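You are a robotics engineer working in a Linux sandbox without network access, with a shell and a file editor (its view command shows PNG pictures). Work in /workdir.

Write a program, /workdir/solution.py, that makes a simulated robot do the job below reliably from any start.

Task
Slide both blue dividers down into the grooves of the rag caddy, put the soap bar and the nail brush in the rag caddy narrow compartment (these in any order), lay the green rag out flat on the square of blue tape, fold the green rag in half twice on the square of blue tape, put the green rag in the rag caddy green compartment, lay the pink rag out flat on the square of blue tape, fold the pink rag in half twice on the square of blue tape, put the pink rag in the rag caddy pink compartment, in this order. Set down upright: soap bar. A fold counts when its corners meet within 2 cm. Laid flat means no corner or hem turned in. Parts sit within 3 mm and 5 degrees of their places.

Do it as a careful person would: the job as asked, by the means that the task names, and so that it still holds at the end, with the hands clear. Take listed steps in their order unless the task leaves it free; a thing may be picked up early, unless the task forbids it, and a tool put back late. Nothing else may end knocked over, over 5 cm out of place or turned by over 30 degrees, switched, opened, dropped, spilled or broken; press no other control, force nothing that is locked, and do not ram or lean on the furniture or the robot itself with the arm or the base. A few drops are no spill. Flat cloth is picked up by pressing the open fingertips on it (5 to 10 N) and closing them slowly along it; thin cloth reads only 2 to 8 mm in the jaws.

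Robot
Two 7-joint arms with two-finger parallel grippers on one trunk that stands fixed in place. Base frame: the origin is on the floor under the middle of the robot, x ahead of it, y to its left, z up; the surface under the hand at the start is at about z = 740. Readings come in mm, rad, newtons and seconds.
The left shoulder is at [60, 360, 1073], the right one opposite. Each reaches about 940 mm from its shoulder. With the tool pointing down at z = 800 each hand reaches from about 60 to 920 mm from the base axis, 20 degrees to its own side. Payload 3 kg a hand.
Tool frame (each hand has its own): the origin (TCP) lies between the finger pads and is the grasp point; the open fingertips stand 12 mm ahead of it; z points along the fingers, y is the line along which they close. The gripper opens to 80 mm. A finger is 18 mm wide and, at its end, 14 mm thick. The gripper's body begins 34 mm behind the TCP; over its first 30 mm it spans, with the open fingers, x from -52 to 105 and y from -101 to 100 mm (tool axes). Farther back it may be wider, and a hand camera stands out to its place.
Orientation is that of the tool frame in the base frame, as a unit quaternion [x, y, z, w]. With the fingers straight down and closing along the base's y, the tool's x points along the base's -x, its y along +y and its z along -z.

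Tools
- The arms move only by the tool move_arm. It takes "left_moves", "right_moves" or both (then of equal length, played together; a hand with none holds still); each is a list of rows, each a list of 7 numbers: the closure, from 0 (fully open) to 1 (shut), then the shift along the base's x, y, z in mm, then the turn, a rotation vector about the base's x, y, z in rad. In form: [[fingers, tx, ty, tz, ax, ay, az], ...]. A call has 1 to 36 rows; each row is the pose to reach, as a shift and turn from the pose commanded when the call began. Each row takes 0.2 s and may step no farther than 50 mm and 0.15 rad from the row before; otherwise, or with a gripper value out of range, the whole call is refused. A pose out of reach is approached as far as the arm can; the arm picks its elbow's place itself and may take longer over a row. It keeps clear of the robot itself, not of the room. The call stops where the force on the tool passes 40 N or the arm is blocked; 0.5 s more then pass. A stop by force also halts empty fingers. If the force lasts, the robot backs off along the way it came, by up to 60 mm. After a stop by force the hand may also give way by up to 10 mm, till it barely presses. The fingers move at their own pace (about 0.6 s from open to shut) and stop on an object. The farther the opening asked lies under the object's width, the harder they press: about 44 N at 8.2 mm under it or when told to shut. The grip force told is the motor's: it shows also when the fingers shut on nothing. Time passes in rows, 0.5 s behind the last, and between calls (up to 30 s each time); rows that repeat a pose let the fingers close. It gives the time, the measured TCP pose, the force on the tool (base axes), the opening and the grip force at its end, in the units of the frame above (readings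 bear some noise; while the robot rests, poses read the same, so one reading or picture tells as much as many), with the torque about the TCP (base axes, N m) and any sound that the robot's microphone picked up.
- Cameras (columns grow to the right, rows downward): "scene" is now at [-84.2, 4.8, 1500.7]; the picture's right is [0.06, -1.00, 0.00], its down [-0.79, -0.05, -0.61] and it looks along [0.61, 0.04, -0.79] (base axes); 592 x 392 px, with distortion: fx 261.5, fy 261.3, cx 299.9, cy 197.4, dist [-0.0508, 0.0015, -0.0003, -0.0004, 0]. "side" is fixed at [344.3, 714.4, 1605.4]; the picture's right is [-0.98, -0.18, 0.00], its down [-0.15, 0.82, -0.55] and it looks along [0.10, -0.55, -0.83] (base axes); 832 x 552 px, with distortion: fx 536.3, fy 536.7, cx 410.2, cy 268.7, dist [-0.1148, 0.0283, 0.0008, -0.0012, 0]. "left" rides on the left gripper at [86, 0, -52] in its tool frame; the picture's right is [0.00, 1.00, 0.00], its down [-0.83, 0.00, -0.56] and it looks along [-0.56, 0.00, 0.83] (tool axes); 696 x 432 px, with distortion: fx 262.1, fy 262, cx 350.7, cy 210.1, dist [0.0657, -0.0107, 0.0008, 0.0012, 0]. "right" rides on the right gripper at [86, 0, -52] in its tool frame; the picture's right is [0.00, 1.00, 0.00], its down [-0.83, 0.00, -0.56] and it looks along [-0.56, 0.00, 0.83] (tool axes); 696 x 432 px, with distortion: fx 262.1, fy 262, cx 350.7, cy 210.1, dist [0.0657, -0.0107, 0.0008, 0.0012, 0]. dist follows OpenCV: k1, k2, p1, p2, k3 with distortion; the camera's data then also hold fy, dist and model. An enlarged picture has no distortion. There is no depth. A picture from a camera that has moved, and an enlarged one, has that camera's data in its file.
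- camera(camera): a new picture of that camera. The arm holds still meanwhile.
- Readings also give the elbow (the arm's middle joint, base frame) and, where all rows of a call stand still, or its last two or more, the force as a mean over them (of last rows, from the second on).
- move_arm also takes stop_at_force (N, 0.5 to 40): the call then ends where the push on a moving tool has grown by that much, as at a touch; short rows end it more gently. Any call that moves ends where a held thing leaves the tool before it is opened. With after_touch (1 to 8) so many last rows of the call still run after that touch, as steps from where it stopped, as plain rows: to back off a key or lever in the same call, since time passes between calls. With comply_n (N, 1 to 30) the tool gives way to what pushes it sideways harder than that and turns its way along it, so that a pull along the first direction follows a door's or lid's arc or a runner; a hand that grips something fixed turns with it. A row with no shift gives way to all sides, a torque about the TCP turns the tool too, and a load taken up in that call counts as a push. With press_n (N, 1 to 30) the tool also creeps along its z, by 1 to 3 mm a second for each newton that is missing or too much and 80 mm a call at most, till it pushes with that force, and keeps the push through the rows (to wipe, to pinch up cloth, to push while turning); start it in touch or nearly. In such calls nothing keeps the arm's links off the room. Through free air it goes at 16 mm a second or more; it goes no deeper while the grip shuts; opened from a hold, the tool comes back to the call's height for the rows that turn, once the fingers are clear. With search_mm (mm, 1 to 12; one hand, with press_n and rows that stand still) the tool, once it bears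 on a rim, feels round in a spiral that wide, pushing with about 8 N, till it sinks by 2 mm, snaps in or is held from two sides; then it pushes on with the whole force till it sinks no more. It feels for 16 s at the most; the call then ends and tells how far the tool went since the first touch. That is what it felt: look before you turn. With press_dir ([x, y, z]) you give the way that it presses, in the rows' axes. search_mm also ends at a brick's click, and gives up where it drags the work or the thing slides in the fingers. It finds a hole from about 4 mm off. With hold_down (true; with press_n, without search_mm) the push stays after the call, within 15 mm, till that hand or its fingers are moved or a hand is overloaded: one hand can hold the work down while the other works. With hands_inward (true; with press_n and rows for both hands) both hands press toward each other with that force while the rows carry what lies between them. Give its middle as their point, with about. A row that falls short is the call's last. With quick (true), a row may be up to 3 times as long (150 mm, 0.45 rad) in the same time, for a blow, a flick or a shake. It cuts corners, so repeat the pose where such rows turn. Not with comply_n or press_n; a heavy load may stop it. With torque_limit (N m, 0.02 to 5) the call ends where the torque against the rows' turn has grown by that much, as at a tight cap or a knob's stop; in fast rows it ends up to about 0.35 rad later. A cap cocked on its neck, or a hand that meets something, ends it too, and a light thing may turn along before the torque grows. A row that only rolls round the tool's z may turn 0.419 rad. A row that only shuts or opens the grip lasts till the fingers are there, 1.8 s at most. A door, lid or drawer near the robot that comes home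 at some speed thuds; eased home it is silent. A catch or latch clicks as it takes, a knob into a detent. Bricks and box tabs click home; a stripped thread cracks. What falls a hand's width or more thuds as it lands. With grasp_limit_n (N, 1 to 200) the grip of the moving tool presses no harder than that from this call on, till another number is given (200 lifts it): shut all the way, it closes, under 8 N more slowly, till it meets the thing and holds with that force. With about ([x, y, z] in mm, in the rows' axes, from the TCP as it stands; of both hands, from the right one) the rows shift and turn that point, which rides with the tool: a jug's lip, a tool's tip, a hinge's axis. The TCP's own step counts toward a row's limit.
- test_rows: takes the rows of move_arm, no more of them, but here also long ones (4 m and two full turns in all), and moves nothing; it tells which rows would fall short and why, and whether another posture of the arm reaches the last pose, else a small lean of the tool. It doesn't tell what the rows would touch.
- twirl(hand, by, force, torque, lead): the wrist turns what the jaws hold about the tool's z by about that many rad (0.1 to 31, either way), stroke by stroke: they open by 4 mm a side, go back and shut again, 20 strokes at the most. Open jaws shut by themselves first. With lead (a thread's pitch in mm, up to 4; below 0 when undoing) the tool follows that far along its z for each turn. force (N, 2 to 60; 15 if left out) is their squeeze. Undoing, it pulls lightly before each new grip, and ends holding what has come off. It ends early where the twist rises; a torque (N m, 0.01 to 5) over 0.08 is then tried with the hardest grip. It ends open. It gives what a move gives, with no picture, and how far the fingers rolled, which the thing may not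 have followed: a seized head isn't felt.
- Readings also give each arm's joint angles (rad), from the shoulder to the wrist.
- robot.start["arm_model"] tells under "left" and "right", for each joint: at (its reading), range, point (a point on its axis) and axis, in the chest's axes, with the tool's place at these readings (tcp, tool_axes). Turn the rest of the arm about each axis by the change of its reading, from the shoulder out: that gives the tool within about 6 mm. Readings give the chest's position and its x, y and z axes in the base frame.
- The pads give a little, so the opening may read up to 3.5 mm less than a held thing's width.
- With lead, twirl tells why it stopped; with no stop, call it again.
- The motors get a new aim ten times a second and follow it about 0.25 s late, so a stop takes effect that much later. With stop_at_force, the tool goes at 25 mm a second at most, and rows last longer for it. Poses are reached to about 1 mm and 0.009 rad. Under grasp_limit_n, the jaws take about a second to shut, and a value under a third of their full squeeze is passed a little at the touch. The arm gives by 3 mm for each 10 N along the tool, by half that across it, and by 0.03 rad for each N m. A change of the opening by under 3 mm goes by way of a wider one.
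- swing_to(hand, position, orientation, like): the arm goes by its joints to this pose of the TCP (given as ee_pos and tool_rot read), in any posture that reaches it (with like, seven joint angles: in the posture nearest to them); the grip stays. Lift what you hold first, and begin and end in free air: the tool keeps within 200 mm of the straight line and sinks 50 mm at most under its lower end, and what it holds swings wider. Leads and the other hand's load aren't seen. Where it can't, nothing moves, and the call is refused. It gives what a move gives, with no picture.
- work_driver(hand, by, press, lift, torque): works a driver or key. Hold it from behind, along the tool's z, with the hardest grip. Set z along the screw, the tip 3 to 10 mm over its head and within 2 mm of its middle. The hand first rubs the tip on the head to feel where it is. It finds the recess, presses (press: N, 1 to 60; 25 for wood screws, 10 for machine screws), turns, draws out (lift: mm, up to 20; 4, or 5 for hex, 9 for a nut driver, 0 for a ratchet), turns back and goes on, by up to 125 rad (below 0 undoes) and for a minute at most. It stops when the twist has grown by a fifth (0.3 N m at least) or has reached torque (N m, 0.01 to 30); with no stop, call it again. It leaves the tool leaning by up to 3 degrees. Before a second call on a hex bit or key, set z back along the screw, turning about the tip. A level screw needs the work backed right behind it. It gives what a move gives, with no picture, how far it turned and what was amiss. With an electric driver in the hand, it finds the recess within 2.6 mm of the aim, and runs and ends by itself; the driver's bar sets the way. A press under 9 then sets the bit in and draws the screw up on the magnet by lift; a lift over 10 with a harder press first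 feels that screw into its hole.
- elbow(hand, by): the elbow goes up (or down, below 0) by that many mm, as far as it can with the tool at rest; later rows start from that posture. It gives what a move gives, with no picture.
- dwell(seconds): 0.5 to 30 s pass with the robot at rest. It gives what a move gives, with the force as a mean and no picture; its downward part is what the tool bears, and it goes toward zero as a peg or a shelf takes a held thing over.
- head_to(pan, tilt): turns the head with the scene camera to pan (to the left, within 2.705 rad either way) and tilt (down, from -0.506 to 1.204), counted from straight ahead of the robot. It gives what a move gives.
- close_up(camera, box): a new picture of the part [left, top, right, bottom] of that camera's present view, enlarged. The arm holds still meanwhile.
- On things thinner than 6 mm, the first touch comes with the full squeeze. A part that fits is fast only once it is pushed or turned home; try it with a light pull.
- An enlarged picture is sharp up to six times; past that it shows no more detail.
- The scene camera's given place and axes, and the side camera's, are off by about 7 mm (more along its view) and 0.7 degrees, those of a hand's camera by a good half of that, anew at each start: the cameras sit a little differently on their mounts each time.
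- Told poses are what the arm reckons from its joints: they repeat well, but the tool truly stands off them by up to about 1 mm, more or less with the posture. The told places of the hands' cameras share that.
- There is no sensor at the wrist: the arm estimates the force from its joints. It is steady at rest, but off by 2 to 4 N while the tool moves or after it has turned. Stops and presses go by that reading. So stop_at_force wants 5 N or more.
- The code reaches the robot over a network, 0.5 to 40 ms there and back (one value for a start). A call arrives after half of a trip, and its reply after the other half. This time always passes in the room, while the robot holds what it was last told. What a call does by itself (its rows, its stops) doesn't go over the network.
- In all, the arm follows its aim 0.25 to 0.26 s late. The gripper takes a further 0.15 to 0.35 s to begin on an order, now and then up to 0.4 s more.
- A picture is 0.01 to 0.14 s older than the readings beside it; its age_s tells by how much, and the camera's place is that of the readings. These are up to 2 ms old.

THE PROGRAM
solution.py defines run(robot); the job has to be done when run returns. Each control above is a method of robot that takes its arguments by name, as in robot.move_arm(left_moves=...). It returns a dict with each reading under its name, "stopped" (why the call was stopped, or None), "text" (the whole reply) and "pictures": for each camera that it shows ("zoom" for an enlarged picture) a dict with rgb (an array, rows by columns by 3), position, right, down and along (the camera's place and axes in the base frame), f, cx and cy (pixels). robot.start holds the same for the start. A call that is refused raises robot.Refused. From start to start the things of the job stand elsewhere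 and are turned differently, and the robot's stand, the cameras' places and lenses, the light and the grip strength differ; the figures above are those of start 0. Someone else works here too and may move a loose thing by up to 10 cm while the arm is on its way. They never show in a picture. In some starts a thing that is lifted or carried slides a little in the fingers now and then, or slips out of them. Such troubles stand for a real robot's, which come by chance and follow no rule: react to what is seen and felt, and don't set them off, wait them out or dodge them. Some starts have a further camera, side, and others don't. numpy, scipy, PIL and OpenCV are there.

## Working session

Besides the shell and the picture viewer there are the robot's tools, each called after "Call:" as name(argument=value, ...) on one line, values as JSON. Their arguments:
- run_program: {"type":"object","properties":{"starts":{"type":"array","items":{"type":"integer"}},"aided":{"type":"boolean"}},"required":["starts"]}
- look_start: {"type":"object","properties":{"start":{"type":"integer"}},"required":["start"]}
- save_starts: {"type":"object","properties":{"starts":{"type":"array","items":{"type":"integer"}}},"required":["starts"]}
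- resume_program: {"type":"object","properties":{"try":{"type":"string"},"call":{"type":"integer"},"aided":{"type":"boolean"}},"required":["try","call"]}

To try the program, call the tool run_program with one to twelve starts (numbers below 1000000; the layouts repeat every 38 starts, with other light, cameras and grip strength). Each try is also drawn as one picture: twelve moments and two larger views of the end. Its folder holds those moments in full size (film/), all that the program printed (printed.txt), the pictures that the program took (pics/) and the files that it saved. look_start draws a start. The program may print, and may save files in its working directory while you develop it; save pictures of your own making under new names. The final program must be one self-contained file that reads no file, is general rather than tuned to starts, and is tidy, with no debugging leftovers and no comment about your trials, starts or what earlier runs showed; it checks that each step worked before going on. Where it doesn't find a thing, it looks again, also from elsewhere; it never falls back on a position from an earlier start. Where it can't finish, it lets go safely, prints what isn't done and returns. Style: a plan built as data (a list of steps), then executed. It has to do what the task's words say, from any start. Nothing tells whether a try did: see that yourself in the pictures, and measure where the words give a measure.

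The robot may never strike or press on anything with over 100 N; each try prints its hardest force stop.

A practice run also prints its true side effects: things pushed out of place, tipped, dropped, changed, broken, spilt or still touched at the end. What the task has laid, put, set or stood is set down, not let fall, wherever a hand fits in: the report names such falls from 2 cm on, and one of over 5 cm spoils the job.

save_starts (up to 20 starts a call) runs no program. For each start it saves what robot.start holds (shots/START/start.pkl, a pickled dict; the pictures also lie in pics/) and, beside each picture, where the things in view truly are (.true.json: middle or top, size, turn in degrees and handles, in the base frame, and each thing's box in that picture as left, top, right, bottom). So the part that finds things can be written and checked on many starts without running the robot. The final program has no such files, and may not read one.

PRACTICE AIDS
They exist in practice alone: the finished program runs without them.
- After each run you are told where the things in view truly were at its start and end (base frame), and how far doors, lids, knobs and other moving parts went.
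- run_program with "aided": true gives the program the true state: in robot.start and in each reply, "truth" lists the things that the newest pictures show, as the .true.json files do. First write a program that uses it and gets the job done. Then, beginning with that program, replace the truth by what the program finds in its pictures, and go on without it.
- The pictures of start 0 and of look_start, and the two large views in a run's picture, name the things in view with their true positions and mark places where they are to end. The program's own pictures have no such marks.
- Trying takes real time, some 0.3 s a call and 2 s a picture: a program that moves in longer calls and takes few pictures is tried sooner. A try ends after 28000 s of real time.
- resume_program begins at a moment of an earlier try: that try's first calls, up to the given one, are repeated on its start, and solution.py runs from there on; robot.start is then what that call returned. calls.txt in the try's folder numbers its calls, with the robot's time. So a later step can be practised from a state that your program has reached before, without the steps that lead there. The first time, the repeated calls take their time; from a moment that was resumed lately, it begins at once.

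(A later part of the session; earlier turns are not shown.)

Call:
run_program(starts=[76,77,80,81,83,85,86,87,88,89,90,91], aided=true)

```text
start 76: the program ran to its end; ended at 882 s after 542 calls; force stops 0; side effects: rag green is still touched; picture: runs/116_start76/film.png
truly, at the start (base frame, mm): rag caddy middle [506.0, 347.0, 760.0], turned 117.0 degrees; divider middle [553.0, 33.0, 769.0], turned 16.0 degrees; divider middle [541.0, 76.0, 769.0], turned 16.0 degrees; soap bar middle [675.0, 90.0, 764.0], turned 106.0 degrees; rag caddy narrow compartment top [351.0, 269.0, 746.0], turned 117.0 degrees; nail brush middle [737.0, 107.0, 764.0], turned 106.0 degrees; green rag middle [355.0, -305.0, 757.0], its own corners [[285.0, -381.0, 741.0], [347.0, -305.0, 741.0], [380.0, -184.0, 741.0], [313.0, -342.0, 742.0]], 26% lying open; square of blue tape top [440.0, -40.0, 740.0], turned -90.0 degrees; rag caddy green compartment top [604.0, 396.0, 746.0], turned 117.0 degrees; pink rag middle [601.0, -301.0, 761.0], its own corners [[634.0, -337.0, 746.0], [663.0, -238.0, 766.0], [635.0, -249.0, 762.0], [533.0, -394.0, 741.0]], 29% lying open; rag caddy pink compartment top [449.0, 318.0, 746.0], turned 117.0 degrees; divider board middle [610.0, 72.0, 750.0], turned 16.0 degrees
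truly, at the end (base frame, mm): rag caddy middle [590.0, 385.0, 760.0], turned 117.0 degrees; divider middle [837.0, -37.0, 769.0], turned 60.0 degrees; divider middle [799.0, -15.0, 769.0], turned 60.0 degrees; soap bar middle [884.0, 90.0, 764.0], turned 150.0 degrees; rag caddy narrow compartment top [435.0, 307.0, 746.0], turned 117.0 degrees; nail brush middle [916.0, 146.0, 764.0], turned 151.0 degrees; green rag middle [529.0, 61.0, 1136.0], its own corners [[486.0, 50.0, 1067.0], [506.0, 38.0, 1318.0], [492.0, 9.0, 1094.0], [570.0, 105.0, 984.0]], 17% lying open; square of blue tape top [440.0, -40.0, 740.0], turned -90.0 degrees; rag caddy green compartment top [687.0, 434.0, 746.0], turned 117.0 degrees; pink rag middle [601.0, -301.0, 761.0], its own corners [[634.0, -337.0, 746.0], [663.0, -238.0, 766.0], [635.0, -249.0, 762.0], [533.0, -394.0, 741.0]], 29% lying open; rag caddy pink compartment top [532.0, 356.0, 746.0], turned 117.0 degrees
CAP

start 77: the program ran to its end; ended at 763 s after 407 calls; force stops 0; side effects: none; picture: runs/116_start77/film.png
truly, at the start (base frame, mm): rag caddy middle [593.0, 296.0, 760.0], turned -100.0 degrees; divider middle [679.0, 12.0, 769.0], turned -19.0 degrees; divider middle [693.0, 54.0, 769.0], turned -19.0 degrees; soap bar middle [812.0, -11.0, 764.0], turned 71.0 degrees; rag caddy narrow compartment top [764.0, 264.0, 746.0], turned -100.0 degrees; nail brush middle [872.0, -32.0, 764.0], turned 71.0 degrees; green rag middle [420.0, -421.0, 760.0], its own corners [[368.0, -492.0, 744.0], [411.0, -423.0, 741.0], [407.0, -301.0, 741.0], [412.0, -487.0, 762.0]], 24% lying open; square of blue tape top [490.0, -40.0, 740.0], turned -90.0 degrees; rag caddy green compartment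 top [486.0, 316.0, 746.0], turned -100.0 degrees; pink rag middle [674.0, -333.0, 758.0], its own corners [[708.0, -378.0, 743.0], [728.0, -243.0, 744.0], [705.0, -269.0, 744.0], [608.0, -415.0, 741.0]], 30% lying open; rag caddy pink compartment top [657.0, 284.0, 746.0], turned -100.0 degrees; divider board middle [747.0, 12.0, 750.0], turned -19.0 degrees
truly, at the end (base frame, mm): rag caddy middle [593.0, 296.0, 760.0], turned -100.0 degrees; divider middle [679.0, 11.0, 769.0], turned -19.0 degrees; divider middle [694.0, 53.0, 769.0], turned -19.0 degrees; soap bar middle [812.0, -12.0, 764.0], turned 71.0 degrees; rag caddy narrow compartment top [764.0, 266.0, 746.0], turned -100.0 degrees; nail brush middle [872.0, -33.0, 764.0], turned 71.0 degrees; green rag middle [485.0, 322.0, 751.0], its own corners [[542.0, 246.0, 749.0], [539.0, 245.0, 750.0], [539.0, 257.0, 754.0], [543.0, 270.0, 753.0]], 26% lying open; square of blue tape top [490.0, -40.0, 740.0], turned -90.0 degrees; rag caddy green compartment top [486.0, 315.0, 746.0], turned -100.0 degrees; pink rag middle [654.0, 297.0, 751.0], its own corners [[712.0, 226.0, 749.0], [715.0, 231.0, 748.0], [731.0, 260.0, 753.0], [696.0, 223.0, 757.0]], 27% lying open; rag caddy pink compartment top [657.0, 285.0, 746.0], turned -100.0 degrees

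start 80: the program ran to its end; ended at 881 s after 500 calls; force stops 0; side effects: rag pink is still touched; picture: runs/116_start80/film.png
truly, at the start (base frame, mm): rag caddy middle [596.0, 117.0, 760.0], turned 175.0 degrees; divider middle [883.0, -159.0, 769.0], turned 112.0 degrees; divider middle [842.0, -175.0, 769.0], turned 112.0 degrees; soap bar middle [813.0, -44.0, 764.0], turned -158.0 degrees; rag caddy narrow compartment top [581.0, -56.0, 746.0], turned 175.0 degrees; nail brush middle [790.0, 16.0, 764.0], turned -158.0 degrees; green rag middle [478.0, -373.0, 758.0], its own corners [[406.0, -459.0, 741.0], [445.0, -388.0, 741.0], [485.0, -248.0, 741.0], [468.0, -427.0, 747.0]], 28% lying open; square of blue tape top [540.0, -90.0, 740.0], turned -90.0 degrees; rag caddy green compartment top [606.0, 226.0, 746.0], turned 175.0 degrees; pink rag middle [676.0, -397.0, 759.0], its own corners [[706.0, -436.0, 741.0], [707.0, -299.0, 748.0], [643.0, -297.0, 741.0], [619.0, -527.0, 741.0]], 37% lying open; rag caddy pink compartment top [590.0, 53.0, 746.0], turned 175.0 degrees; divider board middle [838.0, -107.0, 750.0], turned 112.0 degrees
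truly, at the end (base frame, mm): rag caddy middle [598.0, 376.0, 760.0], turned 174.0 degrees; divider middle [883.0, -159.0, 769.0], turned 112.0 degrees; divider middle [842.0, -175.0, 769.0], turned 112.0 degrees; soap bar middle [813.0, -44.0, 764.0], turned -158.0 degrees; rag caddy narrow compartment top [581.0, 203.0, 746.0], turned 174.0 degrees; nail brush middle [790.0, 16.0, 764.0], turned -158.0 degrees; green rag middle [590.0, 480.0, 752.0], its own corners [[663.0, 535.0, 747.0], [660.0, 538.0, 748.0], [658.0, 537.0, 754.0], [641.0, 543.0, 758.0]], 25% lying open; square of blue tape top [540.0, -90.0, 740.0], turned -90.0 degrees; rag caddy green compartment top [609.0, 485.0, 746.0], turned 174.0 degrees; pink rag middle [540.0, 39.0, 1144.0], its own corners [[583.0, 26.0, 967.0], [580.0, 62.0, 1095.0], [503.0, 56.0, 1292.0], [571.0, 83.0, 1101.0]], 8% lying open; rag caddy pink compartment top [592.0, 312.0, 746.0], turned 174.0 degrees
CAP

start 81: the program ran to its end; ended at 880 s after 515 calls; force stops 2, the hardest at 40 N; side effects: rag green is still touched; picture: runs/116_start81/film.png
truly, at the start (base frame, mm): rag caddy middle [487.0, 253.0, 760.0], turned -7.0 degrees; divider middle [669.0, -135.0, 769.0], turned -7.0 degrees; divider middle [674.0, -91.0, 769.0], turned -7.0 degrees; soap bar middle [804.0, -130.0, 764.0], turned 83.0 degrees; rag caddy narrow compartment top [509.0, 425.0, 746.0], turned -7.0 degrees; nail brush middle [867.0, -138.0, 764.0], turned 83.0 degrees; green rag middle [363.0, -427.0, 757.0], its own corners [[308.0, -514.0, 741.0], [348.0, -432.0, 741.0], [369.0, -308.0, 741.0], [330.0, -474.0, 743.0]], 26% lying open; square of blue tape top [440.0, -90.0, 740.0], turned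 -90.0 degrees; rag caddy green compartment top [473.0, 145.0, 746.0], turned -7.0 degrees; pink rag middle [531.0, -476.0, 757.0], its own corners [[538.0, -525.0, 742.0], [594.0, -384.0, 744.0], [513.0, -381.0, 741.0], [442.0, -576.0, 741.0]], 35% lying open; rag caddy pink compartment top [495.0, 317.0, 746.0], turned -7.0 degrees; divider board middle [736.0, -121.0, 750.0], turned -7.0 degrees
truly, at the end (base frame, mm): rag caddy middle [487.0, 371.0, 760.0], turned -8.0 degrees; divider middle [714.0, -351.0, 769.0], turned 8.0 degrees; divider middle [708.0, -307.0, 769.0], turned 8.0 degrees; soap bar middle [843.0, -311.0, 764.0], turned 98.0 degrees; rag caddy narrow compartment top [510.0, 543.0, 746.0], turned -8.0 degrees; nail brush middle [906.0, -301.0, 764.0], turned 98.0 degrees; green rag middle [645.0, -55.0, 746.0], its own corners [[495.0, -79.0, 742.0], [693.0, -235.0, 761.0], [587.0, -13.0, 751.0], [654.0, 130.0, 742.0]], 64% lying open; square of blue tape top [440.0, -90.0, 740.0], turned -90.0 degrees; rag caddy green compartment top [473.0, 263.0, 746.0], turned -8.0 degrees; pink rag middle [531.0, -476.0, 757.0], its own corners [[538.0, -525.0, 742.0], [594.0, -384.0, 744.0], [513.0, -381.0, 741.0], [442.0, -576.0, 741.0]], 35% lying open; rag caddy pink compartment top [496.0, 435.0, 746.0], turned -8.0 degrees; divider board middle [776.0, -320.0, 750.0], turned 8.0 degrees
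CAP

start 83: the program ran to its end; ended at 881 s after 461 calls; force stops 7, the hardest at 40 N; side effects: rag divider1 is still touched; rag green is still touched; picture: runs/116_start83/film.png
truly, at the start (base frame, mm): rag caddy middle [426.0, 270.0, 760.0], turned 16.0 degrees; divider middle [817.0, 87.0, 769.0], turned -137.0 degrees; divider middle [847.0, 54.0, 769.0], turned -137.0 degrees; soap bar middle [734.0, -20.0, 764.0], turned -47.0 degrees; rag caddy narrow compartment top [378.0, 437.0, 746.0], turned 16.0 degrees; nail brush middle [688.0, -64.0, 764.0], turned -47.0 degrees; green rag middle [342.0, -401.0, 758.0], its own corners [[287.0, -482.0, 742.0], [326.0, -405.0, 741.0], [331.0, -285.0, 741.0], [345.0, -462.0, 762.0]], 25% lying open; square of blue tape top [440.0, -90.0, 740.0], turned -90.0 degrees; rag caddy green compartment top [456.0, 165.0, 746.0], turned 16.0 degrees; pink rag middle [551.0, -442.0, 756.0], its own corners [[591.0, -467.0, 741.0], [577.0, -343.0, 742.0], [569.0, -385.0, 743.0], [483.0, -537.0, 741.0]], 36% lying open; rag caddy pink compartment top [408.0, 332.0, 746.0], turned 16.0 degrees; divider board middle [784.0, 26.0, 750.0], turned -137.0 degrees
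truly, at the end (base frame, mm): rag caddy middle [467.0, 390.0, 760.0], turned 16.0 degrees; divider middle [787.0, 91.0, 769.0], turned -94.0 degrees; divider middle [830.0, 88.0, 769.0], turned -94.0 degrees; soap bar middle [798.0, -43.0, 764.0], turned -4.0 degrees; rag caddy narrow compartment top [418.0, 557.0, 746.0], turned 16.0 degrees; nail brush middle [794.0, -107.0, 764.0], turned -4.0 degrees; green rag middle [578.0, -79.0, 743.0], its own corners [[466.0, -224.0, 741.0], [449.0, 30.0, 747.0], [699.0, 63.0, 743.0], [693.0, -188.0, 746.0]], 91% lying open; square of blue tape top [440.0, -90.0, 740.0], turned -90.0 degrees; rag caddy green compartment top [497.0, 285.0, 746.0], turned 16.0 degrees; pink rag middle [551.0, -442.0, 756.0], its own corners [[591.0, -467.0, 741.0], [577.0, -343.0, 742.0], [569.0, -385.0, 743.0], [483.0, -537.0, 741.0]], 36% lying open; rag caddy pink compartment top [449.0, 452.0, 746.0], turned 16.0 degrees; divider board middle [803.0, 25.0, 750.0], turned -94.0 degrees
CAP

start 85: the program ran to its end; ended at 882 s after 463 calls; force stops 4, the hardest at 40 N; side effects: none; picture: runs/116_start85/film.png
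truly, at the start (base frame, mm): rag caddy middle [537.0, 159.0, 760.0], turned -92.0 degrees; divider middle [626.0, -60.0, 769.0], turned -117.0 degrees; divider middle [665.0, -80.0, 769.0], turned -117.0 degrees; soap bar middle [585.0, -188.0, 764.0], turned -27.0 degrees; rag caddy narrow compartment top [710.0, 152.0, 746.0], turned -92.0 degrees; nail brush middle [555.0, -245.0, 764.0], turned -27.0 degrees; green rag middle [408.0, -467.0, 757.0], its own corners [[345.0, -546.0, 742.0], [378.0, -486.0, 741.0], [434.0, -353.0, 741.0], [403.0, -498.0, 779.0]], 24% lying open; square of blue tape top [490.0, -140.0, 740.0], turned -90.0 degrees; rag caddy green compartment top [428.0, 163.0, 746.0], turned -92.0 degrees; pink rag middle [588.0, -491.0, 757.0], its own corners [[590.0, -538.0, 741.0], [635.0, -411.0, 746.0], [600.0, -448.0, 759.0], [529.0, -606.0, 741.0]], 32% lying open; rag caddy pink compartment top [601.0, 156.0, 746.0], turned -92.0 degrees; divider board middle [616.0, -128.0, 750.0], turned -117.0 degrees
truly, at the end (base frame, mm): rag caddy middle [536.0, 216.0, 760.0], turned -93.0 degrees; divider middle [809.0, -79.0, 769.0], turned -102.0 degrees; divider middle [852.0, -89.0, 769.0], turned -102.0 degrees; soap bar middle [803.0, -214.0, 764.0], turned -12.0 degrees; rag caddy narrow compartment top [709.0, 207.0, 746.0], turned -93.0 degrees; nail brush middle [788.0, -276.0, 764.0], turned -12.0 degrees; green rag middle [424.0, 244.0, 752.0], its own corners [[478.0, 181.0, 747.0], [480.0, 182.0, 748.0], [474.0, 164.0, 747.0], [485.0, 177.0, 751.0]], 27% lying open; square of blue tape top [490.0, -140.0, 740.0], turned -90.0 degrees; rag caddy green compartment top [427.0, 222.0, 746.0], turned -93.0 degrees; pink rag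 middle [489.0, -81.0, 744.0], its own corners [[545.0, -152.0, 750.0], [551.0, -150.0, 744.0], [551.0, -138.0, 743.0], [554.0, -136.0, 750.0]], 26% lying open; rag caddy pink compartment top [600.0, 213.0, 746.0], turned -93.0 degrees; divider board middle [817.0, -147.0, 750.0], turned -102.0 degrees
CAP

start 86: the program ran to its end; ended at 880 s after 570 calls; force stops 32, the hardest at 40 N; side effects: none; picture: runs/116_start86/film.png
truly, at the start (base frame, mm): rag caddy middle [466.0, 194.0, 760.0], turned -6.0 degrees; divider middle [784.0, -186.0, 769.0], turned 78.0 degrees; divider middle [741.0, -177.0, 769.0], turned 78.0 degrees; soap bar middle [790.0, -51.0, 764.0], turned 168.0 degrees; rag caddy narrow compartment top [486.0, 366.0, 746.0], turned -6.0 degrees; nail brush middle [804.0, 12.0, 764.0], turned 168.0 degrees; green rag middle [302.0, -333.0, 757.0], its own corners [[250.0, -422.0, 741.0], [284.0, -345.0, 741.0], [299.0, -208.0, 741.0], [285.0, -367.0, 775.0]], 26% lying open; square of blue tape top [390.0, -40.0, 740.0], turned -90.0 degrees; rag caddy green compartment top [454.0, 86.0, 746.0], turned -6.0 degrees; pink rag middle [529.0, -393.0, 757.0], its own corners [[548.0, -436.0, 741.0], [577.0, -316.0, 744.0], [551.0, -292.0, 773.0], [427.0, -434.0, 741.0]], 37% lying open; rag caddy pink compartment top [473.0, 258.0, 746.0], turned -6.0 degrees; divider board middle [776.0, -117.0, 750.0], turned 78.0 degrees
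truly, at the end (base frame, mm): rag caddy middle [464.0, 433.0, 760.0], turned -7.0 degrees; divider middle [805.0, -193.0, 769.0], turned 78.0 degrees; divider middle [762.0, -184.0, 769.0], turned 79.0 degrees; soap bar middle [810.0, -58.0, 764.0], turned 168.0 degrees; rag caddy narrow compartment top [484.0, 606.0, 746.0], turned -7.0 degrees; nail brush middle [823.0, 5.0, 764.0], turned 169.0 degrees; green rag middle [526.0, 311.0, 776.0], its own corners [[579.0, 352.0, 743.0], [572.0, 350.0, 745.0], [561.0, 327.0, 741.0], [492.0, 347.0, 747.0]], 17% lying open; square of blue tape top [390.0, -40.0, 740.0], turned -90.0 degrees; rag caddy green compartment top [451.0, 325.0, 746.0], turned -7.0 degrees; pink rag middle [529.0, -393.0, 757.0], its own corners [[548.0, -436.0, 741.0], [577.0, -316.0, 744.0], [551.0, -292.0, 773.0], [427.0, -434.0, 741.0]], 37% lying open; rag caddy pink compartment top [471.0, 497.0, 746.0], turned -7.0 degrees
CAP

start 87: the program ran to its end; ended at 881 s after 457 calls; force stops 1, the hardest at 40 N; side effects: none; picture: runs/116_start87/film.png
truly, at the start (base frame, mm): rag caddy middle [587.0, 206.0, 760.0], turned 129.0 degrees; divider middle [735.0, -208.0, 769.0], turned 34.0 degrees; divider middle [711.0, -171.0, 769.0], turned 34.0 degrees; soap bar middle [833.0, -115.0, 764.0], turned 124.0 degrees; rag caddy narrow compartment top [452.0, 96.0, 746.0], turned 129.0 degrees; nail brush middle [886.0, -79.0, 764.0], turned 124.0 degrees; green rag middle [377.0, -422.0, 760.0], its own corners [[313.0, -510.0, 741.0], [361.0, -428.0, 741.0], [377.0, -298.0, 741.0], [371.0, -479.0, 769.0]], 26% lying open; square of blue tape top [440.0, -90.0, 740.0], turned -90.0 degrees; rag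 caddy green compartment top [671.0, 274.0, 746.0], turned 129.0 degrees; pink rag middle [549.0, -456.0, 757.0], its own corners [[563.0, -496.0, 741.0], [595.0, -386.0, 741.0], [582.0, -393.0, 741.0], [485.0, -528.0, 741.0]], 33% lying open; rag caddy pink compartment top [537.0, 165.0, 746.0], turned 129.0 degrees; divider board middle [777.0, -153.0, 750.0], turned 34.0 degrees
truly, at the end (base frame, mm): rag caddy middle [585.0, 367.0, 760.0], turned 129.0 degrees; divider middle [754.0, -347.0, 769.0], turned 34.0 degrees; divider middle [729.0, -310.0, 769.0], turned 34.0 degrees; soap bar middle [851.0, -254.0, 764.0], turned 124.0 degrees; rag caddy narrow compartment top [451.0, 257.0, 746.0], turned 129.0 degrees; nail brush middle [904.0, -218.0, 764.0], turned 124.0 degrees; green rag middle [656.0, 451.0, 752.0], its own corners [[739.0, 463.0, 749.0], [740.0, 434.0, 758.0], [743.0, 438.0, 749.0], [746.0, 443.0, 747.0]], 26% lying open; square of blue tape top [440.0, -90.0, 740.0], turned -90.0 degrees; rag caddy green compartment top [670.0, 436.0, 746.0], turned 129.0 degrees; pink rag middle [436.0, -74.0, 743.0], its own corners [[498.0, 56.0, 746.0], [500.0, -209.0, 744.0], [496.0, -205.0, 741.0], [484.0, 50.0, 747.0]], 51% lying open; rag caddy pink compartment top [535.0, 326.0, 746.0], turned 129.0 degrees
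CAP

start 88: the program ran to its end; ended at 882 s after 517 calls; force stops 0; side effects: rag pink is still touched; picture: runs/116_start88/film.png
truly, at the start (base frame, mm): rag caddy middle [577.0, 291.0, 760.0], turned -73.0 degrees; divider middle [764.0, -98.0, 769.0], turned 63.0 degrees; divider middle [725.0, -78.0, 769.0], turned 63.0 degrees; soap bar middle [805.0, 30.0, 764.0], turned 153.0 degrees; rag caddy narrow compartment top [743.0, 341.0, 746.0], turned -73.0 degrees; nail brush middle [834.0, 87.0, 764.0], turned 153.0 degrees; green rag middle [403.0, -366.0, 758.0], its own corners [[357.0, -450.0, 742.0], [389.0, -370.0, 741.0], [381.0, -243.0, 741.0], [408.0, -431.0, 773.0]], 25% lying open; square of blue tape top [490.0, -40.0, 740.0], turned -90.0 degrees; rag caddy green compartment top [473.0, 259.0, 746.0], turned -73.0 degrees; pink rag middle [617.0, -429.0, 758.0], its own corners [[653.0, -456.0, 741.0], [631.0, -344.0, 741.0], [637.0, -381.0, 743.0], [562.0, -499.0, 741.0]], 27% lying open; rag caddy pink compartment top [639.0, 309.0, 746.0], turned -73.0 degrees; divider board middle [774.0, -31.0, 750.0], turned 63.0 degrees
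truly, at the end (base frame, mm): rag caddy middle [577.0, 314.0, 760.0], turned -87.0 degrees; divider middle [845.0, -99.0, 769.0], turned 62.0 degrees; divider middle [806.0, -79.0, 769.0], turned 62.0 degrees; soap bar middle [888.0, 29.0, 764.0], turned 152.0 degrees; rag caddy narrow compartment top [751.0, 323.0, 746.0], turned -87.0 degrees; nail brush middle [918.0, 85.0, 764.0], turned 152.0 degrees; green rag middle [460.0, 319.0, 750.0], its own corners [[528.0, 274.0, 754.0], [535.0, 268.0, 747.0], [537.0, 263.0, 750.0], [528.0, 272.0, 751.0]], 26% lying open; square of blue tape top [490.0, -40.0, 740.0], turned -90.0 degrees; rag caddy green compartment top [469.0, 308.0, 746.0], turned -87.0 degrees; pink rag middle [753.0, -28.0, 913.0], its own corners [[753.0, 94.0, 787.0], [778.0, -139.0, 795.0], [728.0, -162.0, 1012.0], [748.0, 105.0, 999.0]], 13% lying open; rag caddy pink compartment top [642.0, 317.0, 746.0], turned -87.0 degrees; divider board middle [856.0, -32.0, 750.0], turned 62.0 degrees
CAP

start 89: the program ran to its end; ended at 883 s after 514 calls; force stops 2, the hardest at 40 N; side effects: rag green is still touched; picture: runs/116_start89/film.png
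truly, at the start (base frame, mm): rag caddy middle [612.0, 223.0, 760.0], turned 75.0 degrees; divider middle [828.0, -83.0, 769.0], turned -94.0 degrees; divider middle [872.0, -86.0, 769.0], turned -94.0 degrees; soap bar middle [841.0, -217.0, 764.0], turned -4.0 degrees; rag caddy narrow compartment top [444.0, 267.0, 746.0], turned 75.0 degrees; nail brush middle [837.0, -281.0, 764.0], turned -4.0 degrees; green rag middle [351.0, -393.0, 757.0], its own corners [[315.0, -489.0, 741.0], [326.0, -415.0, 741.0], [320.0, -277.0, 741.0], [331.0, -465.0, 761.0]], 26% lying open; square of blue tape top [440.0, -90.0, 740.0], turned -90.0 degrees; rag caddy green compartment top [717.0, 196.0, 746.0], turned 75.0 degrees; pink rag middle [541.0, -398.0, 758.0], its own corners [[589.0, -446.0, 741.0], [600.0, -308.0, 748.0], [562.0, -336.0, 756.0], [459.0, -473.0, 741.0]], 36% lying open; rag caddy pink compartment top [549.0, 240.0, 746.0], turned 75.0 degrees
truly, at the end (base frame, mm): rag caddy middle [632.0, 284.0, 760.0], turned 75.0 degrees; divider middle [828.0, -83.0, 769.0], turned -94.0 degrees; divider middle [872.0, -86.0, 769.0], turned -94.0 degrees; soap bar middle [841.0, -217.0, 764.0], turned -4.0 degrees; rag caddy narrow compartment top [464.0, 328.0, 746.0], turned 75.0 degrees; nail brush middle [837.0, -281.0, 764.0], turned -4.0 degrees; green rag middle [503.0, -57.0, 1055.0], its own corners [[510.0, 128.0, 1066.0], [487.0, -8.0, 975.0], [482.0, -210.0, 1121.0], [498.0, -92.0, 926.0]], 14% lying open; square of blue tape top [440.0, -90.0, 740.0], turned -90.0 degrees; rag caddy green compartment top [737.0, 256.0, 746.0], turned 75.0 degrees; pink rag middle [541.0, -398.0, 758.0], its own corners [[589.0, -446.0, 741.0], [600.0,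 -308.0, 748.0], [562.0, -336.0, 755.0], [458.0, -473.0, 741.0]], 36% lying open; rag caddy pink compartment top [569.0, 300.0, 746.0], turned 75.0 degrees
CAP

start 90: the program ran to its end; ended at 880 s after 449 calls; force stops 0; side effects: rag green is still touched; picture: runs/116_start90/film.png
truly, at the start (base frame, mm): rag caddy middle [627.0, 323.0, 760.0], turned 68.0 degrees; divider middle [656.0, -88.0, 769.0], turned 44.0 degrees; divider middle [625.0, -56.0, 769.0], turned 44.0 degrees; soap bar middle [736.0, 21.0, 764.0], turned 134.0 degrees; rag caddy narrow compartment top [466.0, 388.0, 746.0], turned 68.0 degrees; nail brush middle [781.0, 66.0, 764.0], turned 134.0 degrees; green rag middle [446.0, -351.0, 759.0], its own corners [[404.0, -437.0, 743.0], [432.0, -355.0, 741.0], [402.0, -250.0, 741.0], [460.0, -409.0, 757.0]], 24% lying open; square of blue tape top [540.0, -40.0, 740.0], turned -90.0 degrees; rag caddy green compartment top [728.0, 282.0, 746.0], turned 68.0 degrees; pink rag middle [639.0, -396.0, 757.0], its own corners [[669.0, -446.0, 741.0], [700.0, -329.0, 741.0], [682.0, -345.0, 757.0], [564.0, -416.0, 741.0]], 34% lying open; rag caddy pink compartment top [567.0, 347.0, 746.0], turned 68.0 degrees; divider board middle [687.0, -27.0, 750.0], turned 44.0 degrees
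truly, at the end (base frame, mm): rag caddy middle [628.0, 350.0, 760.0], turned 68.0 degrees; divider middle [855.0, -88.0, 769.0], turned 45.0 degrees; divider middle [824.0, -56.0, 769.0], turned 45.0 degrees; soap bar middle [935.0, 21.0, 764.0], turned 135.0 degrees; rag caddy narrow compartment top [467.0, 416.0, 746.0], turned 68.0 degrees; nail brush middle [981.0, 66.0, 764.0], turned 135.0 degrees; green rag middle [536.0, -26.0, 742.0], its own corners [[598.0, 107.0, 741.0], [598.0, -159.0, 741.0], [600.0, -144.0, 747.0], [599.0, 103.0, 744.0]], 53% lying open; square of blue tape top [540.0, -40.0, 740.0], turned -90.0 degrees; rag caddy green compartment top [729.0, 309.0, 746.0], turned 68.0 degrees; pink rag middle [639.0, -396.0, 757.0], its own corners [[669.0, -446.0, 741.0], [700.0, -329.0, 741.0], [682.0, -345.0, 757.0], [564.0, -416.0, 741.0]], 34% lying open; rag caddy pink compartment top [568.0, 375.0, 746.0], turned 68.0 degrees; divider board middle [886.0, -26.0, 750.0], turned 45.0 degrees
CAP

start 91: the program ran to its end; ended at 808 s after 420 calls; force stops 0; side effects: none; picture: runs/116_start91/film.png
truly, at the start (base frame, mm): rag caddy middle [595.0, 381.0, 760.0], turned -157.0 degrees; divider middle [456.0, 34.0, 769.0], turned -6.0 degrees; divider middle [461.0, 78.0, 769.0], turned -6.0 degrees; soap bar middle [591.0, 42.0, 764.0], turned 84.0 degrees; rag caddy narrow compartment top [663.0, 222.0, 746.0], turned -157.0 degrees; nail brush middle [654.0, 36.0, 764.0], turned 84.0 degrees; green rag middle [412.0, -363.0, 758.0], its own corners [[329.0, -404.0, 741.0], [396.0, -362.0, 741.0], [446.0, -252.0, 741.0], [351.0, -416.0, 757.0]], 25% lying open; square of blue tape top [490.0, -40.0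, 740.0], turned -90.0 degrees; rag caddy green compartment top [552.0, 481.0, 746.0], turned -157.0 degrees; pink rag middle [646.0, -340.0, 758.0], its own corners [[669.0, -381.0, 741.0], [672.0, -261.0, 743.0], [626.0, -237.0, 741.0], [584.0, -453.0, 741.0]], 34% lying open; rag caddy pink compartment top [620.0, 322.0, 746.0], turned -157.0 degrees; divider board middle [523.0, 49.0, 750.0], turned -6.0 degrees
truly, at the end (base frame, mm): rag caddy middle [594.0, 381.0, 760.0], turned -157.0 degrees; divider middle [457.0, 33.0, 769.0], turned -6.0 degrees; divider middle [461.0, 76.0, 769.0], turned -6.0 degrees; soap bar middle [591.0, 41.0, 764.0], turned 84.0 degrees; rag caddy narrow compartment top [662.0, 221.0, 746.0], turned -157.0 degrees; nail brush middle [655.0, 34.0, 764.0], turned 84.0 degrees; green rag middle [561.0, 488.0, 752.0], its own corners [[521.0, 402.0, 747.0], [517.0, 414.0, 749.0], [518.0, 407.0, 755.0], [547.0, 414.0, 759.0]], 26% lying open; square of blue tape top [490.0, -40.0, 740.0], turned -90.0 degrees; rag caddy green compartment top [551.0, 481.0, 746.0], turned -157.0 degrees; pink rag middle [623.0, 326.0, 754.0], its own corners [[586.0, 252.0, 748.0], [601.0, 249.0, 759.0], [586.0, 248.0, 755.0], [590.0, 247.0, 748.0]], 24% lying open; rag caddy pink compartment top [619.0, 321.0, 746.0], turned -157.0 degrees
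```

```bash
cd /workdir/runs; for d in 116_*; do echo "## $d"; grep -E "=====|FOLD1|FOLD2|STOWED|SETBACK|pack box|strip box|STOWROLL|TROUBLE|CRASH|DROPPED" $d/log.txt | awk '!/FOLD2/{print;next} {if(!seen[$6 $7]++)print}' | sed -e 's/corners \[\[.*//' -e 's/ top .*//' -e 's/===== //' -e 's/ c[0-9]* / /' | grep -v -E "find the|measure the|slide the" | cut -c1-110 | tr '\n' ';' | sed -e 's/  */ /g' -e 's/fold the [a-z]* rag in half again/F2/g' -e 's/fold the [a-z]* rag in half/F1/g' -e 's/lay the \([a-z]*\) rag out flat/\nLAY \1/g' -e 's/put the [a-z]* rag in its compartment/PUT/g'; echo; done
```

```text
## 116_start76
57s 
LAY green;252s F1;279s strip box 136.4 269.6 0.506;279s F2;279s FOLD1 miss [-2.1 5. 8. ] [-1.1 4. 5. ] ;349s FOLD2 green spread 20.0 [[-5, 58, 1], [-7, 52, 2], [-3, 41, 4], [-1, 60, 10]];349s pack box 138.3 144.9 fill 0.949;349s PUT;359s FOLD2 green spread 20.0 [[-4, 58, 1], [-6, 52, 2], [-2, 41, 4], [0, 60, 10]];359s pack box 138.3 145.0 fill 0.948;368s STOWROLL 1.0;385s STOWED green spread 20.2 [[-44, -66, 7], [-42, -63, 9], [-47, -62, 12], [-29, -62, 19]];385s SETBACK stow 79.6 23.5;390s 
LAY green;580s F1;606s strip box 135.4 270.0 0.498;606s F2;606s FOLD1 miss [5.8 6.2 6. ] [ 4.1 -2.9 6. ] ;679s FOLD2 green spread 24.7 [[-8, 45, 1], [-10, 35, 3], [-7, 38, 4], [0, 57, 8]];679s pack box 140.5 143.2 fill 0.942;679s PUT;688s pack box 139.8 143.4 fill 0.944;701s STOWROLL 1.0;719s STOWED green spread 19.3 [[-51, -61, 7], [-49, -55, 11], [-51, -50, 13], [-35, -59, 16]];719s SETBACK stow 80.1 24.5;724s 
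LAY green;
## 116_start77
56s 
LAY green;285s F1;312s strip box 133.5 268.0 0.49;312s F2;312s FOLD1 miss [-0.1 4. 2. ] [1. 0. 5.] ;376s FOLD2 green spread 9.1 [[-1, 27, 3], [-2, 24, 4], [1, 24, 6], [1, 32, 7]];376s pack box 134.9 137.2 fill 0.983;376s PUT;388s pack box 135.2 136.8 fill 0.983;401s STOWROLL 0.0;416s STOWED green spread 25.7 [[58, 66, 9], [60, 62, 10], [34, 62, 13], [49, 61, 14]];416s 
LAY pink;573s F1;605s strip box 131.7 271.0 0.496;605s F2;605s FOLD1 miss [3. 1. 7.] [ 7. -2. 1.] ;668s FOLD2 pink spread 40.9 [[-20, 6, 2], [-17, 21, 2], [-23, 5, 3], [2, 37, 8]];668s pack box 147.7 152.4 fill 0.883;668s PUT;680s FOLD2 pink spread 40.9 [[-21, 6, 2], [-18, 21, 2], [-24, 5, 3], [1, 37, 8]];680s pack box 147.7 152.5 fill 0.883;689s STOWROLL 1.0;704s STOWED pink spread 51.1 [[43, 66, 8], [48, 63, 9], [12, 77, 13], [55, 49, 17]];
## 116_start80
64s 
LAY green;235s F1;263s strip box 139.8 269.0 0.512;263s F2;263s FOLD1 miss [1. 5. 7.] [-1. 1. 1.] ;319s FOLD2 green spread 18.7 [[-7, 8, 1], [-11, -1, 1], [-9, -1, 5], [-2, 12, 11]];319s pack box 138.6 139.3 fill 0.966;319s PUT;328s pack box 138.6 139.9 fill 0.962;337s STOWROLL 1.0;355s STOWED green spread 25.9 [[-49, -55, 7], [-46, -58, 8], [-44, -57, 14], [-26, -61, 18]];355s 
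LAY pink;
## 116_start81
60s 
LAY green;316s F1;344s strip box 131.3 269.9 0.49;344s F2;344s FOLD1 miss [ 1. -4. 1.] [ 4. -4. 3.] ;412s FOLD2 green spread 63.8 [[5, 54, 1], [-5, 31, 1], [-47, 17, 1], [-47, 30, 1]];412s pack box 145.4 172.5 fill 0.782;412s SETBACK fold_again 79.9 23.9;418s 
LAY green;668s DROPPED 30.0 2.7;
## 116_start83
61s 
LAY green;112s DROPPED 0.0 80.1;
## 116_start85
57s 
LAY green;257s F1;298s strip box 138.0 269.0 0.504;298s F2;298s FOLD1 miss [-0.1 4. 2. ] [-13. -0.2 12. ] ;348s FOLD2 green spread 29.5 [[-5, 25, 1], [-17, -2, 1], [-6, 19, 2], [-3, 17, 5]];348s pack box 137.1 149.0 fill 0.949;348s PUT;360s FOLD2 green spread 29.5 [[-4, 25, 1], [-16, -2, 1], [-5, 19, 2], [-2, 17, 5]];360s pack box 137.1 149.3 fill 0.946;375s STOWROLL 0.0;389s STOWED green spread 19.0 [[38, 52, 7], [55, 49, 7], [37, 54, 8], [42, 59, 11]];389s 
LAY pink;445s DROPPED 2.0 0.0;642s F1;668s strip box 142.9 282.7 0.524;668s FOLD1 miss [-33. -15. 3.] [ 1. -17. 2.] ;668s SETBACK fold_once 20.0 20.0;672s 
LAY pink;785s F1;813s strip box 137.0 269.0 0.5;813s F2;813s FOLD1 miss [4.1 6. 5. ] [-5. 3. 1.] ;870s FOLD2 pink spread 18.4 [[-4, 16, 3], [-4, 4, 4], [-10, 2, 10], [-1, 18, 10]];870s pack box 136.6 146.9 fill 0.949;870s PUT;
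## 116_start86
66s 
LAY green;244s F1;273s strip box 136.4 272.0 0.491;273s F2;273s FOLD1 miss [-0.2 -6. 3. ] [ 6.7 -10.2 0. ] ;342s FOLD2 green spread 36.7 [[-11, 15, 1], [-40, 4, 1], [-37, 28, 1], [-5, 10, 2]];342s pack box 112.6 153.9 fill 0.827;342s PUT;353s pack box 112.4 154.2 fill 0.826;363s STOWROLL 1.0;377s STOWED green spread 86.4 [[108, 15, 1], [123, 43, 3], [117, 39, 5], [39, 26, 7]];377s SETBACK stow 80.0 23.7;389s 
LAY green;420s DROPPED 0.0 39.8;454s DROPPED 0.0 39.8;488s DROPPED 0.0 39.8;526s DROPPED 0.0 39.8;565s DROPPED 0.0 39.8;600s DROPPED 0.0 39.8;639s DROPPED 0.0 39.8;674s DROPPED 0.0 39.8;709s DROPPED 0.0 39.8;743s DROPPED 0.0 39.8;779s DROPPED 0.0 39.8;814s DROPPED 0.0 39.8;850s DROPPED 0.0 39.8;
## 116_start87
59s 
LAY green;478s F1;510s strip box 135.6 271.1 0.503;510s F2;510s FOLD1 miss [-1.1 -6. 2. ] [ 6.9 -4.1 1. ] ;558s FOLD2 green spread 25.3 [[1, 19, 1], [-11, 0, 2], [0, 10, 5], [-13, 0, 10]];558s pack box 136.2 146.3 fill 0.964;558s PUT;567s pack box 136.0 145.7 fill 0.966;577s STOWROLL 0.0;594s STOWED green spread 30.4 [[-43, -64, 7], [-23, -72, 9], [-45, -59, 9], [-46, -54, 18]];594s 
LAY pink;846s F1;
## 116_start88
57s 
LAY green;275s F1;304s strip box 137.9 269.4 0.515;304s F2;304s FOLD1 miss [-2. -1. 2.] [ 3. -4. 2.] ;373s FOLD2 green spread 17.2 [[-3, 44, 1], [3, 41, 2], [-5, 27, 3], [2, 40, 7]];373s pack box 136.8 141.3 fill 0.965;373s PUT;383s pack box 136.7 141.7 fill 0.963;392s STOWROLL 0.0;406s STOWED green spread 14.8 [[44, 66, 7], [49, 67, 10], [39, 59, 11], [37, 59, 14]];406s 
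LAY pink;
## 116_start89
58s 
LAY green;258s F1;290s strip box 134.0 269.0 0.494;290s F2;290s FOLD1 miss [ 5. -2.1 3. ] [ 5. -1.1 2. ] ;358s FOLD2 green spread 25.0 [[-12, 7, 1], [-3, 29, 1], [-10, 5, 2], [1, 22, 5]];358s pack box 137.3 148.6 fill 0.936;358s PUT;371s pack box 136.9 149.9 fill 0.933;384s STOWROLL 0.0;400s STOWED green spread 34.7 [[-53, -67, 7], [-43, -65, 7], [-54, -41, 9], [-28, -64, 10]];400s SETBACK stow 79.8 24.2;406s 
LAY green;727s DROPPED 80.0 2.6;
## 116_start90
62s 
LAY green;764s DROPPED 2.4 0.0;828s F1;860s strip box 136.3 268.1 0.51;860s F2;860s FOLD1 miss [0.8 9. 3. ] [ 2. -3. 3.] ;
## 116_start91
59s 
LAY green;255s F1;286s strip box 135.5 269.1 0.49;286s F2;286s FOLD1 miss [3. 5. 5.] [ 6. -1. 8.] ;344s FOLD2 green spread 26.1 [[-7, 10, 1], [-22, -2, 2], [-9, -1, 2], [-2, 14, 7]];344s pack box 140.6 142.4 fill 0.951;344s PUT;352s pack box 140.4 141.9 fill 0.956;361s STOWROLL 0.0;378s STOWED green spread 31.6 [[59, 61, 7], [58, 49, 9], [60, 56, 15], [30, 60, 19]];378s 
LAY pink;606s F1;634s strip box 136.6 271.9 0.507;634s F2;634s FOLD1 miss [5. 5. 4.] [ 6. -5. 0.] ;705s FOLD2 pink spread 19.8 [[-1, 36, 3], [0, 32, 5], [-8, 20, 11], [0, 38, 13]];705s pack box 137.4 146.4 fill 0.945;705s PUT;714s pack box 137.3 146.4 fill 0.948;725s STOWROLL 1.0;741s STOWED pink spread 19.3 [[58, 52, 7], [56, 57, 8], [58, 55, 15], [45, 60, 19]];
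```

```bash
cd /workdir/runs; for d in 116_*; do grep -E "  pinched \[|  hung \[|  laid \[|FOLD1" $d/log.txt | sed -e 's/^[0-9]*s c[0-9]* *//' -e 's/FOLD1.*corners/F1/' -e 's/ top.*//' | tr -d ' ' | tr '\n' ' ' | sed "s/F1/\n${d:9} F1/g"; done; echo; grep -h "on the walls" 116_*/log.txt | tr '\n' ' '; cd ../dev; cat t_p.py t_c.py t_g.py | head -60
```

```text
76 F1[[-2,-134,1],[-4,-129,9],[-6,131,1],[-7,135,6]] pinched[[-6,105,1],[-7,106,5],[-4,-97,10],[-2,-105,1]] hung[[-7,-23,28],[1,1,25],[-1,-44,44],[-4,-37,25]] laid[[13,-34,2],[15,-28,1],[19,-26,10],[17,-45,4]] 
76 F1[[-8,-132,2],[-3,-126,8],[-14,136,1],[-10,133,7]] pinched[[-9,104,6],[-10,106,1],[-8,-101,1],[-3,-91,5]] hung[[-3,-4,29],[-9,-17,23],[-4,-32,31],[7,-41,54]] laid[[11,-39,1],[9,-49,3],[12,-46,4],[19,-27,8]] 
77 F1[[-2,-131,1],[-2,-127,3],[-9,134,1],[-8,134,6]] pinched[[-5,105,1],[-6,106,6],[-2,-100,3],[-1,-103,1]] hung[[-6,-12,24],[-6,-9,22],[-1,-37,39],[-5,-28,25]] laid[[6,-44,4],[7,-41,3],[9,-36,7],[9,-44,6]] 
77 F1[[-9,-132,2],[-6,-131,9],[-9,134,2],[-2,132,3]] pinched[[2,102,4],[-1,104,2],[0,-103,2],[12,-85,8]] hung[[0,-7,28],[1,-9,24],[-3,-28,28],[22,-31,68]] laid[[-1,32,2],[-4,17,2],[-7,16,3],[18,48,8]] 
80 F1[[-4,-134,1],[-3,-129,8],[-1,131,5],[-2,132,6]] pinched[[1,103,4],[-1,104,6],[-2,-104,1],[-1,-97,8]] hung[[0,-25,27],[3,-16,31],[1,-41,32],[10,-43,51]] laid[[-6,18,1],[-2,27,1],[-4,18,5],[3,31,11]] 
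81 F1[[-5,-129,1],[-4,-133,2],[-7,135,1],[-3,131,4]] pinched[[-1,104,4],[-3,108,1],[1,-110,1],[9,-94,1]] hung[[-16,-10,24],[-18,-14,19],[5,-32,33],[17,-34,59]] laid[[-25,-26,1],[-25,-39,1],[17,-25,1],[27,-2,1]] 
85 F1[[-2,-133,1],[-2,-129,3],[-5,133,4],[-18,133,16]] pinched[[-3,105,3],[-15,105,15],[-6,-115,1],[-4,-108,4]] hung[[-2,-24,28],[-10,-12,28],[-15,-38,13],[1,-41,38]] laid[[-5,23,2],[-4,29,1],[-16,2,1],[-2,21,5]] 
85 F1[[71,-124,1],[38,-139,4],[59,143,1],[60,126,3]] 
85 F1[[-7,-134,1],[-3,-128,6],[-4,134,1],[-9,137,2]] pinched[[1,103,1],[-7,106,3],[-1,-104,1],[1,-95,4]] hung[[-1,-22,25],[-8,-20,26],[-8,-32,27],[0,-35,47]] laid[[-2,20,4],[-2,32,3],[-8,18,10],[1,34,10]] 
86 F1[[-8,-128,1],[-8,-134,4],[-9,137,1],[-2,127,1]] pinched[[-2,98,1],[-7,112,1],[1,-102,4],[1,-100,1]] hung[[-18,-7,26],[-27,-1,11],[4,-33,37],[-4,-24,27]] laid[[-26,-90,1],[-29,-114,1],[6,-108,2],[0,-103,1]] 
87 F1[[-5,-129,4],[-6,-135,6],[-8,136,1],[-1,132,2]] pinched[[-4,107,1],[-13,118,1],[-4,-109,4],[-2,-108,6]] hung[[0,-24,28],[-9,-26,13],[-12,-49,23],[5,-42,37]] laid[[2,29,1],[-10,10,2],[-12,10,10],[1,20,5]] 
88 F1[[-3,-133,1],[-5,-134,3],[-5,134,1],[-2,130,3]] pinched[[-2,105,3],[-4,111,1],[-11,-112,3],[-10,-113,1]] hung[[-7,-10,26],[-12,-25,13],[3,-47,41],[1,-41,35]] laid[[10,-33,1],[8,-50,3],[15,-37,7],[16,-36,2]] 
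89 F1[[-9,-132,1],[-4,-135,4],[-8,134,1],[-3,132,3]] pinched[[-3,106,1],[-3,99,3],[-26,-121,1],[-13,-109,4]] hung[[-19,-34,12],[-13,-29,24],[-17,-35,18],[-5,-37,36]] laid[[-8,-34,1],[1,-12,1],[-6,-36,2],[5,-19,5]] 
90 F1[[-1,-134,1],[0,-125,4],[-3,133,1],[-1,130,4]] 
91 F1[[-7,-134,1],[-4,-129,6],[-8,133,3],[-2,132,11]] pinched[[-3,102,6],[-12,107,1],[-4,-104,1],[-2,-97,5]] hung[[-4,-2,26],[-22,-30,20],[-10,-36,25],[-4,-41,44]] laid[[-6,27,1],[-21,15,2],[-8,16,2],[-1,31,7]] 
91 F1[[-8,-134,6],[-3,-129,10],[-7,136,1],[-1,131,1]] pinched[[-1,106,1],[-5,107,2],[-12,-112,6],[-7,-107,9]] hung[[-4,-24,23],[-7,-23,23],[-20,-50,19],[-5,-53,38]] laid[[11,-45,5],[10,-41,3],[3,-57,11],[11,-39,13]] 
385s c222    on the walls 15 719s c423    on the walls 12 416s c234    on the walls 0 704s c380    on the walls 0 355s c201    on the walls 0 389s c206    on the walls 0 377s c218    on the walls 162 594s c320    on the walls 0 406s c244    on the walls 0 400s c219    on the walls 61 378s c205    on the walls 0 741s c392    on the walls 0 import sys,glob,pickle,cv2,numpy as np
ims=[]
for d in sorted(glob.glob(f'../runs/{sys.argv[1]}_*')):
    for f in sorted(glob.glob(d+f'/k*_{sys.argv[2]}.pkl'),key=lambda f:int(f.split('/k')[-1].split('_')[0])):
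        v=pickle.load(open(f,'rb'))[0]; c=np.array(v['truth'][v['colour']+' rag']['own_corners'])
        im=np.ascontiguousarray(v['rgb'][...,::-1])
        if sys.argv[2]=='stowed':
            w=v['view']; p=c.mean(0)*0+np.array(v['truth'][v['colour']+' rag']['centre'])-w['position']; q=(np.array([p@w['right'],p@w['down']])/(p@w['along'])*w['f']+(w['cx'],w['cy']))
            im=cv2.getRectSubPix(im,(150,150),tuple(q.tolist()))
        else: im=im[40:400,170:530]
        im=cv2.resize(im,(300,300),interpolation=cv2.INTER_AREA)
        cv2.putText(im,d.split('start')[1]+' %.0f'%np.linalg.norm(c[:,None]-c[None],axis=2).max(),(4,292),0,0.7,(0,255,255),2); ims.append(im)
while len(ims)%6: ims.append(ims[0]*0)
cv2.imwrite(sys.argv[3],np.vstack([np.hstack(ims[i:i+6]) for i in range(0,len(ims),6)]))
import sys,glob,pickle,cv2,numpy as np
ims=[]
for d in sorted(glob.glob(f'../runs/{sys.argv[1]}_*')):
    last=None
    for f in sorted(glob.glob(d+'/k*_corner.pkl'),key=lambda f:int(f.split('/k')[-1].split('_')[0])):
        v=pickle.load(open(f,'rb'))[0]; c=np.array(v['truth'][v['colour']+' rag']['own_corners'])
        if last is not None and np.abs(c-last).max()<12: continue
        last=c
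        w=v['view']; p=c-w['position']; px=np.stack([p@w['right'],p@w['down']],-1)/(p@w['along'])[:,None]*w['f']+(w['cx'],w['cy'])
        im=np.ascontiguousarray(v['rgb'][...,::-1])
        for k,q in enumerate(px[np.argsort(c[:,2])]): cv2.putText(im,str(k),tuple((q+(-6,6)).astype(int).tolist()),0,0.6,(0,0,0),2)
        im=cv2.resize(im[:,130:-130],(330,330),interpolation=cv2.INTER_AREA)
        cv2.putText(im,d.split('start')[1]+' %.0f'%np.linalg.norm(c[:,None]-c[None],axis=2).max(),(4,322),0,0.7,(0,255,255),2); ims.append(im)
while len(ims)%6: ims.append(ims[0]*0)
cv2.imwrite('/tmp/m.png',np.vstack([np.hstack(ims[i:i+6]) for i in range(0,len(ims),6)]))
import glob,cv2,numpy as np,re,sys
w=int(sys.argv[1]); cols=int(sys.argv[2]); ims=[]
for r in sys.argv[3:]:
    fs=sorted([f for p in ('shot','outline','pack','strip') for f in glob.glob(f'/workdir/runs/{r}_start*/d*_{p}.jpg')],key=lambda f:int(re.search(r'/d(\d+)_',f)[1]))
    for f in fs:
        im=cv2.imread(f)
        if im.shape[1]==696:
            lab=im[-36:,:200].copy(); im=np.ascontiguousarray(im[::-1,::-1][40:330,170:530]); im[-36:,:200]=lab
        ims.append(cv2.resize(im,(w,int(w*0.8)),interpolation=cv2.INTER_AREA))
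    while len(ims)%cols: ims.append(ims[0]*0)
cv2.imwrite('/tmp/m.png',np.vstack([np.hstack(ims[i:i+cols]) for i in range(0,len(ims),cols)]))
```

```bash
cd /workdir/dev; python3 - <<'E'
import glob,cv2,numpy as np
ims=[]
for d in sorted(glob.glob('../runs/116_*')):
    last=-9
    for f in sorted(glob.glob(d+'/d*_pack.jpg'),key=lambda f:int(f.split('/d')[-1].split('_')[0])):
        n=int(f.split('/d')[-1].split('_')[0])
        if n-last>4:
            im=cv2.resize(cv2.imread(f),(300,300)); cv2.putText(im,d[-2:],(4,20),0,0.7,(0,0,255),2); ims.append(im)
        last=n
while len(ims)%6: ims.append(ims[0]*0)
cv2.imwrite('/tmp/m.png',np.vstack([np.hstack(ims[i:i+6]) for i in range(0,len(ims),6)]))
E
```

```text
(no output)
```

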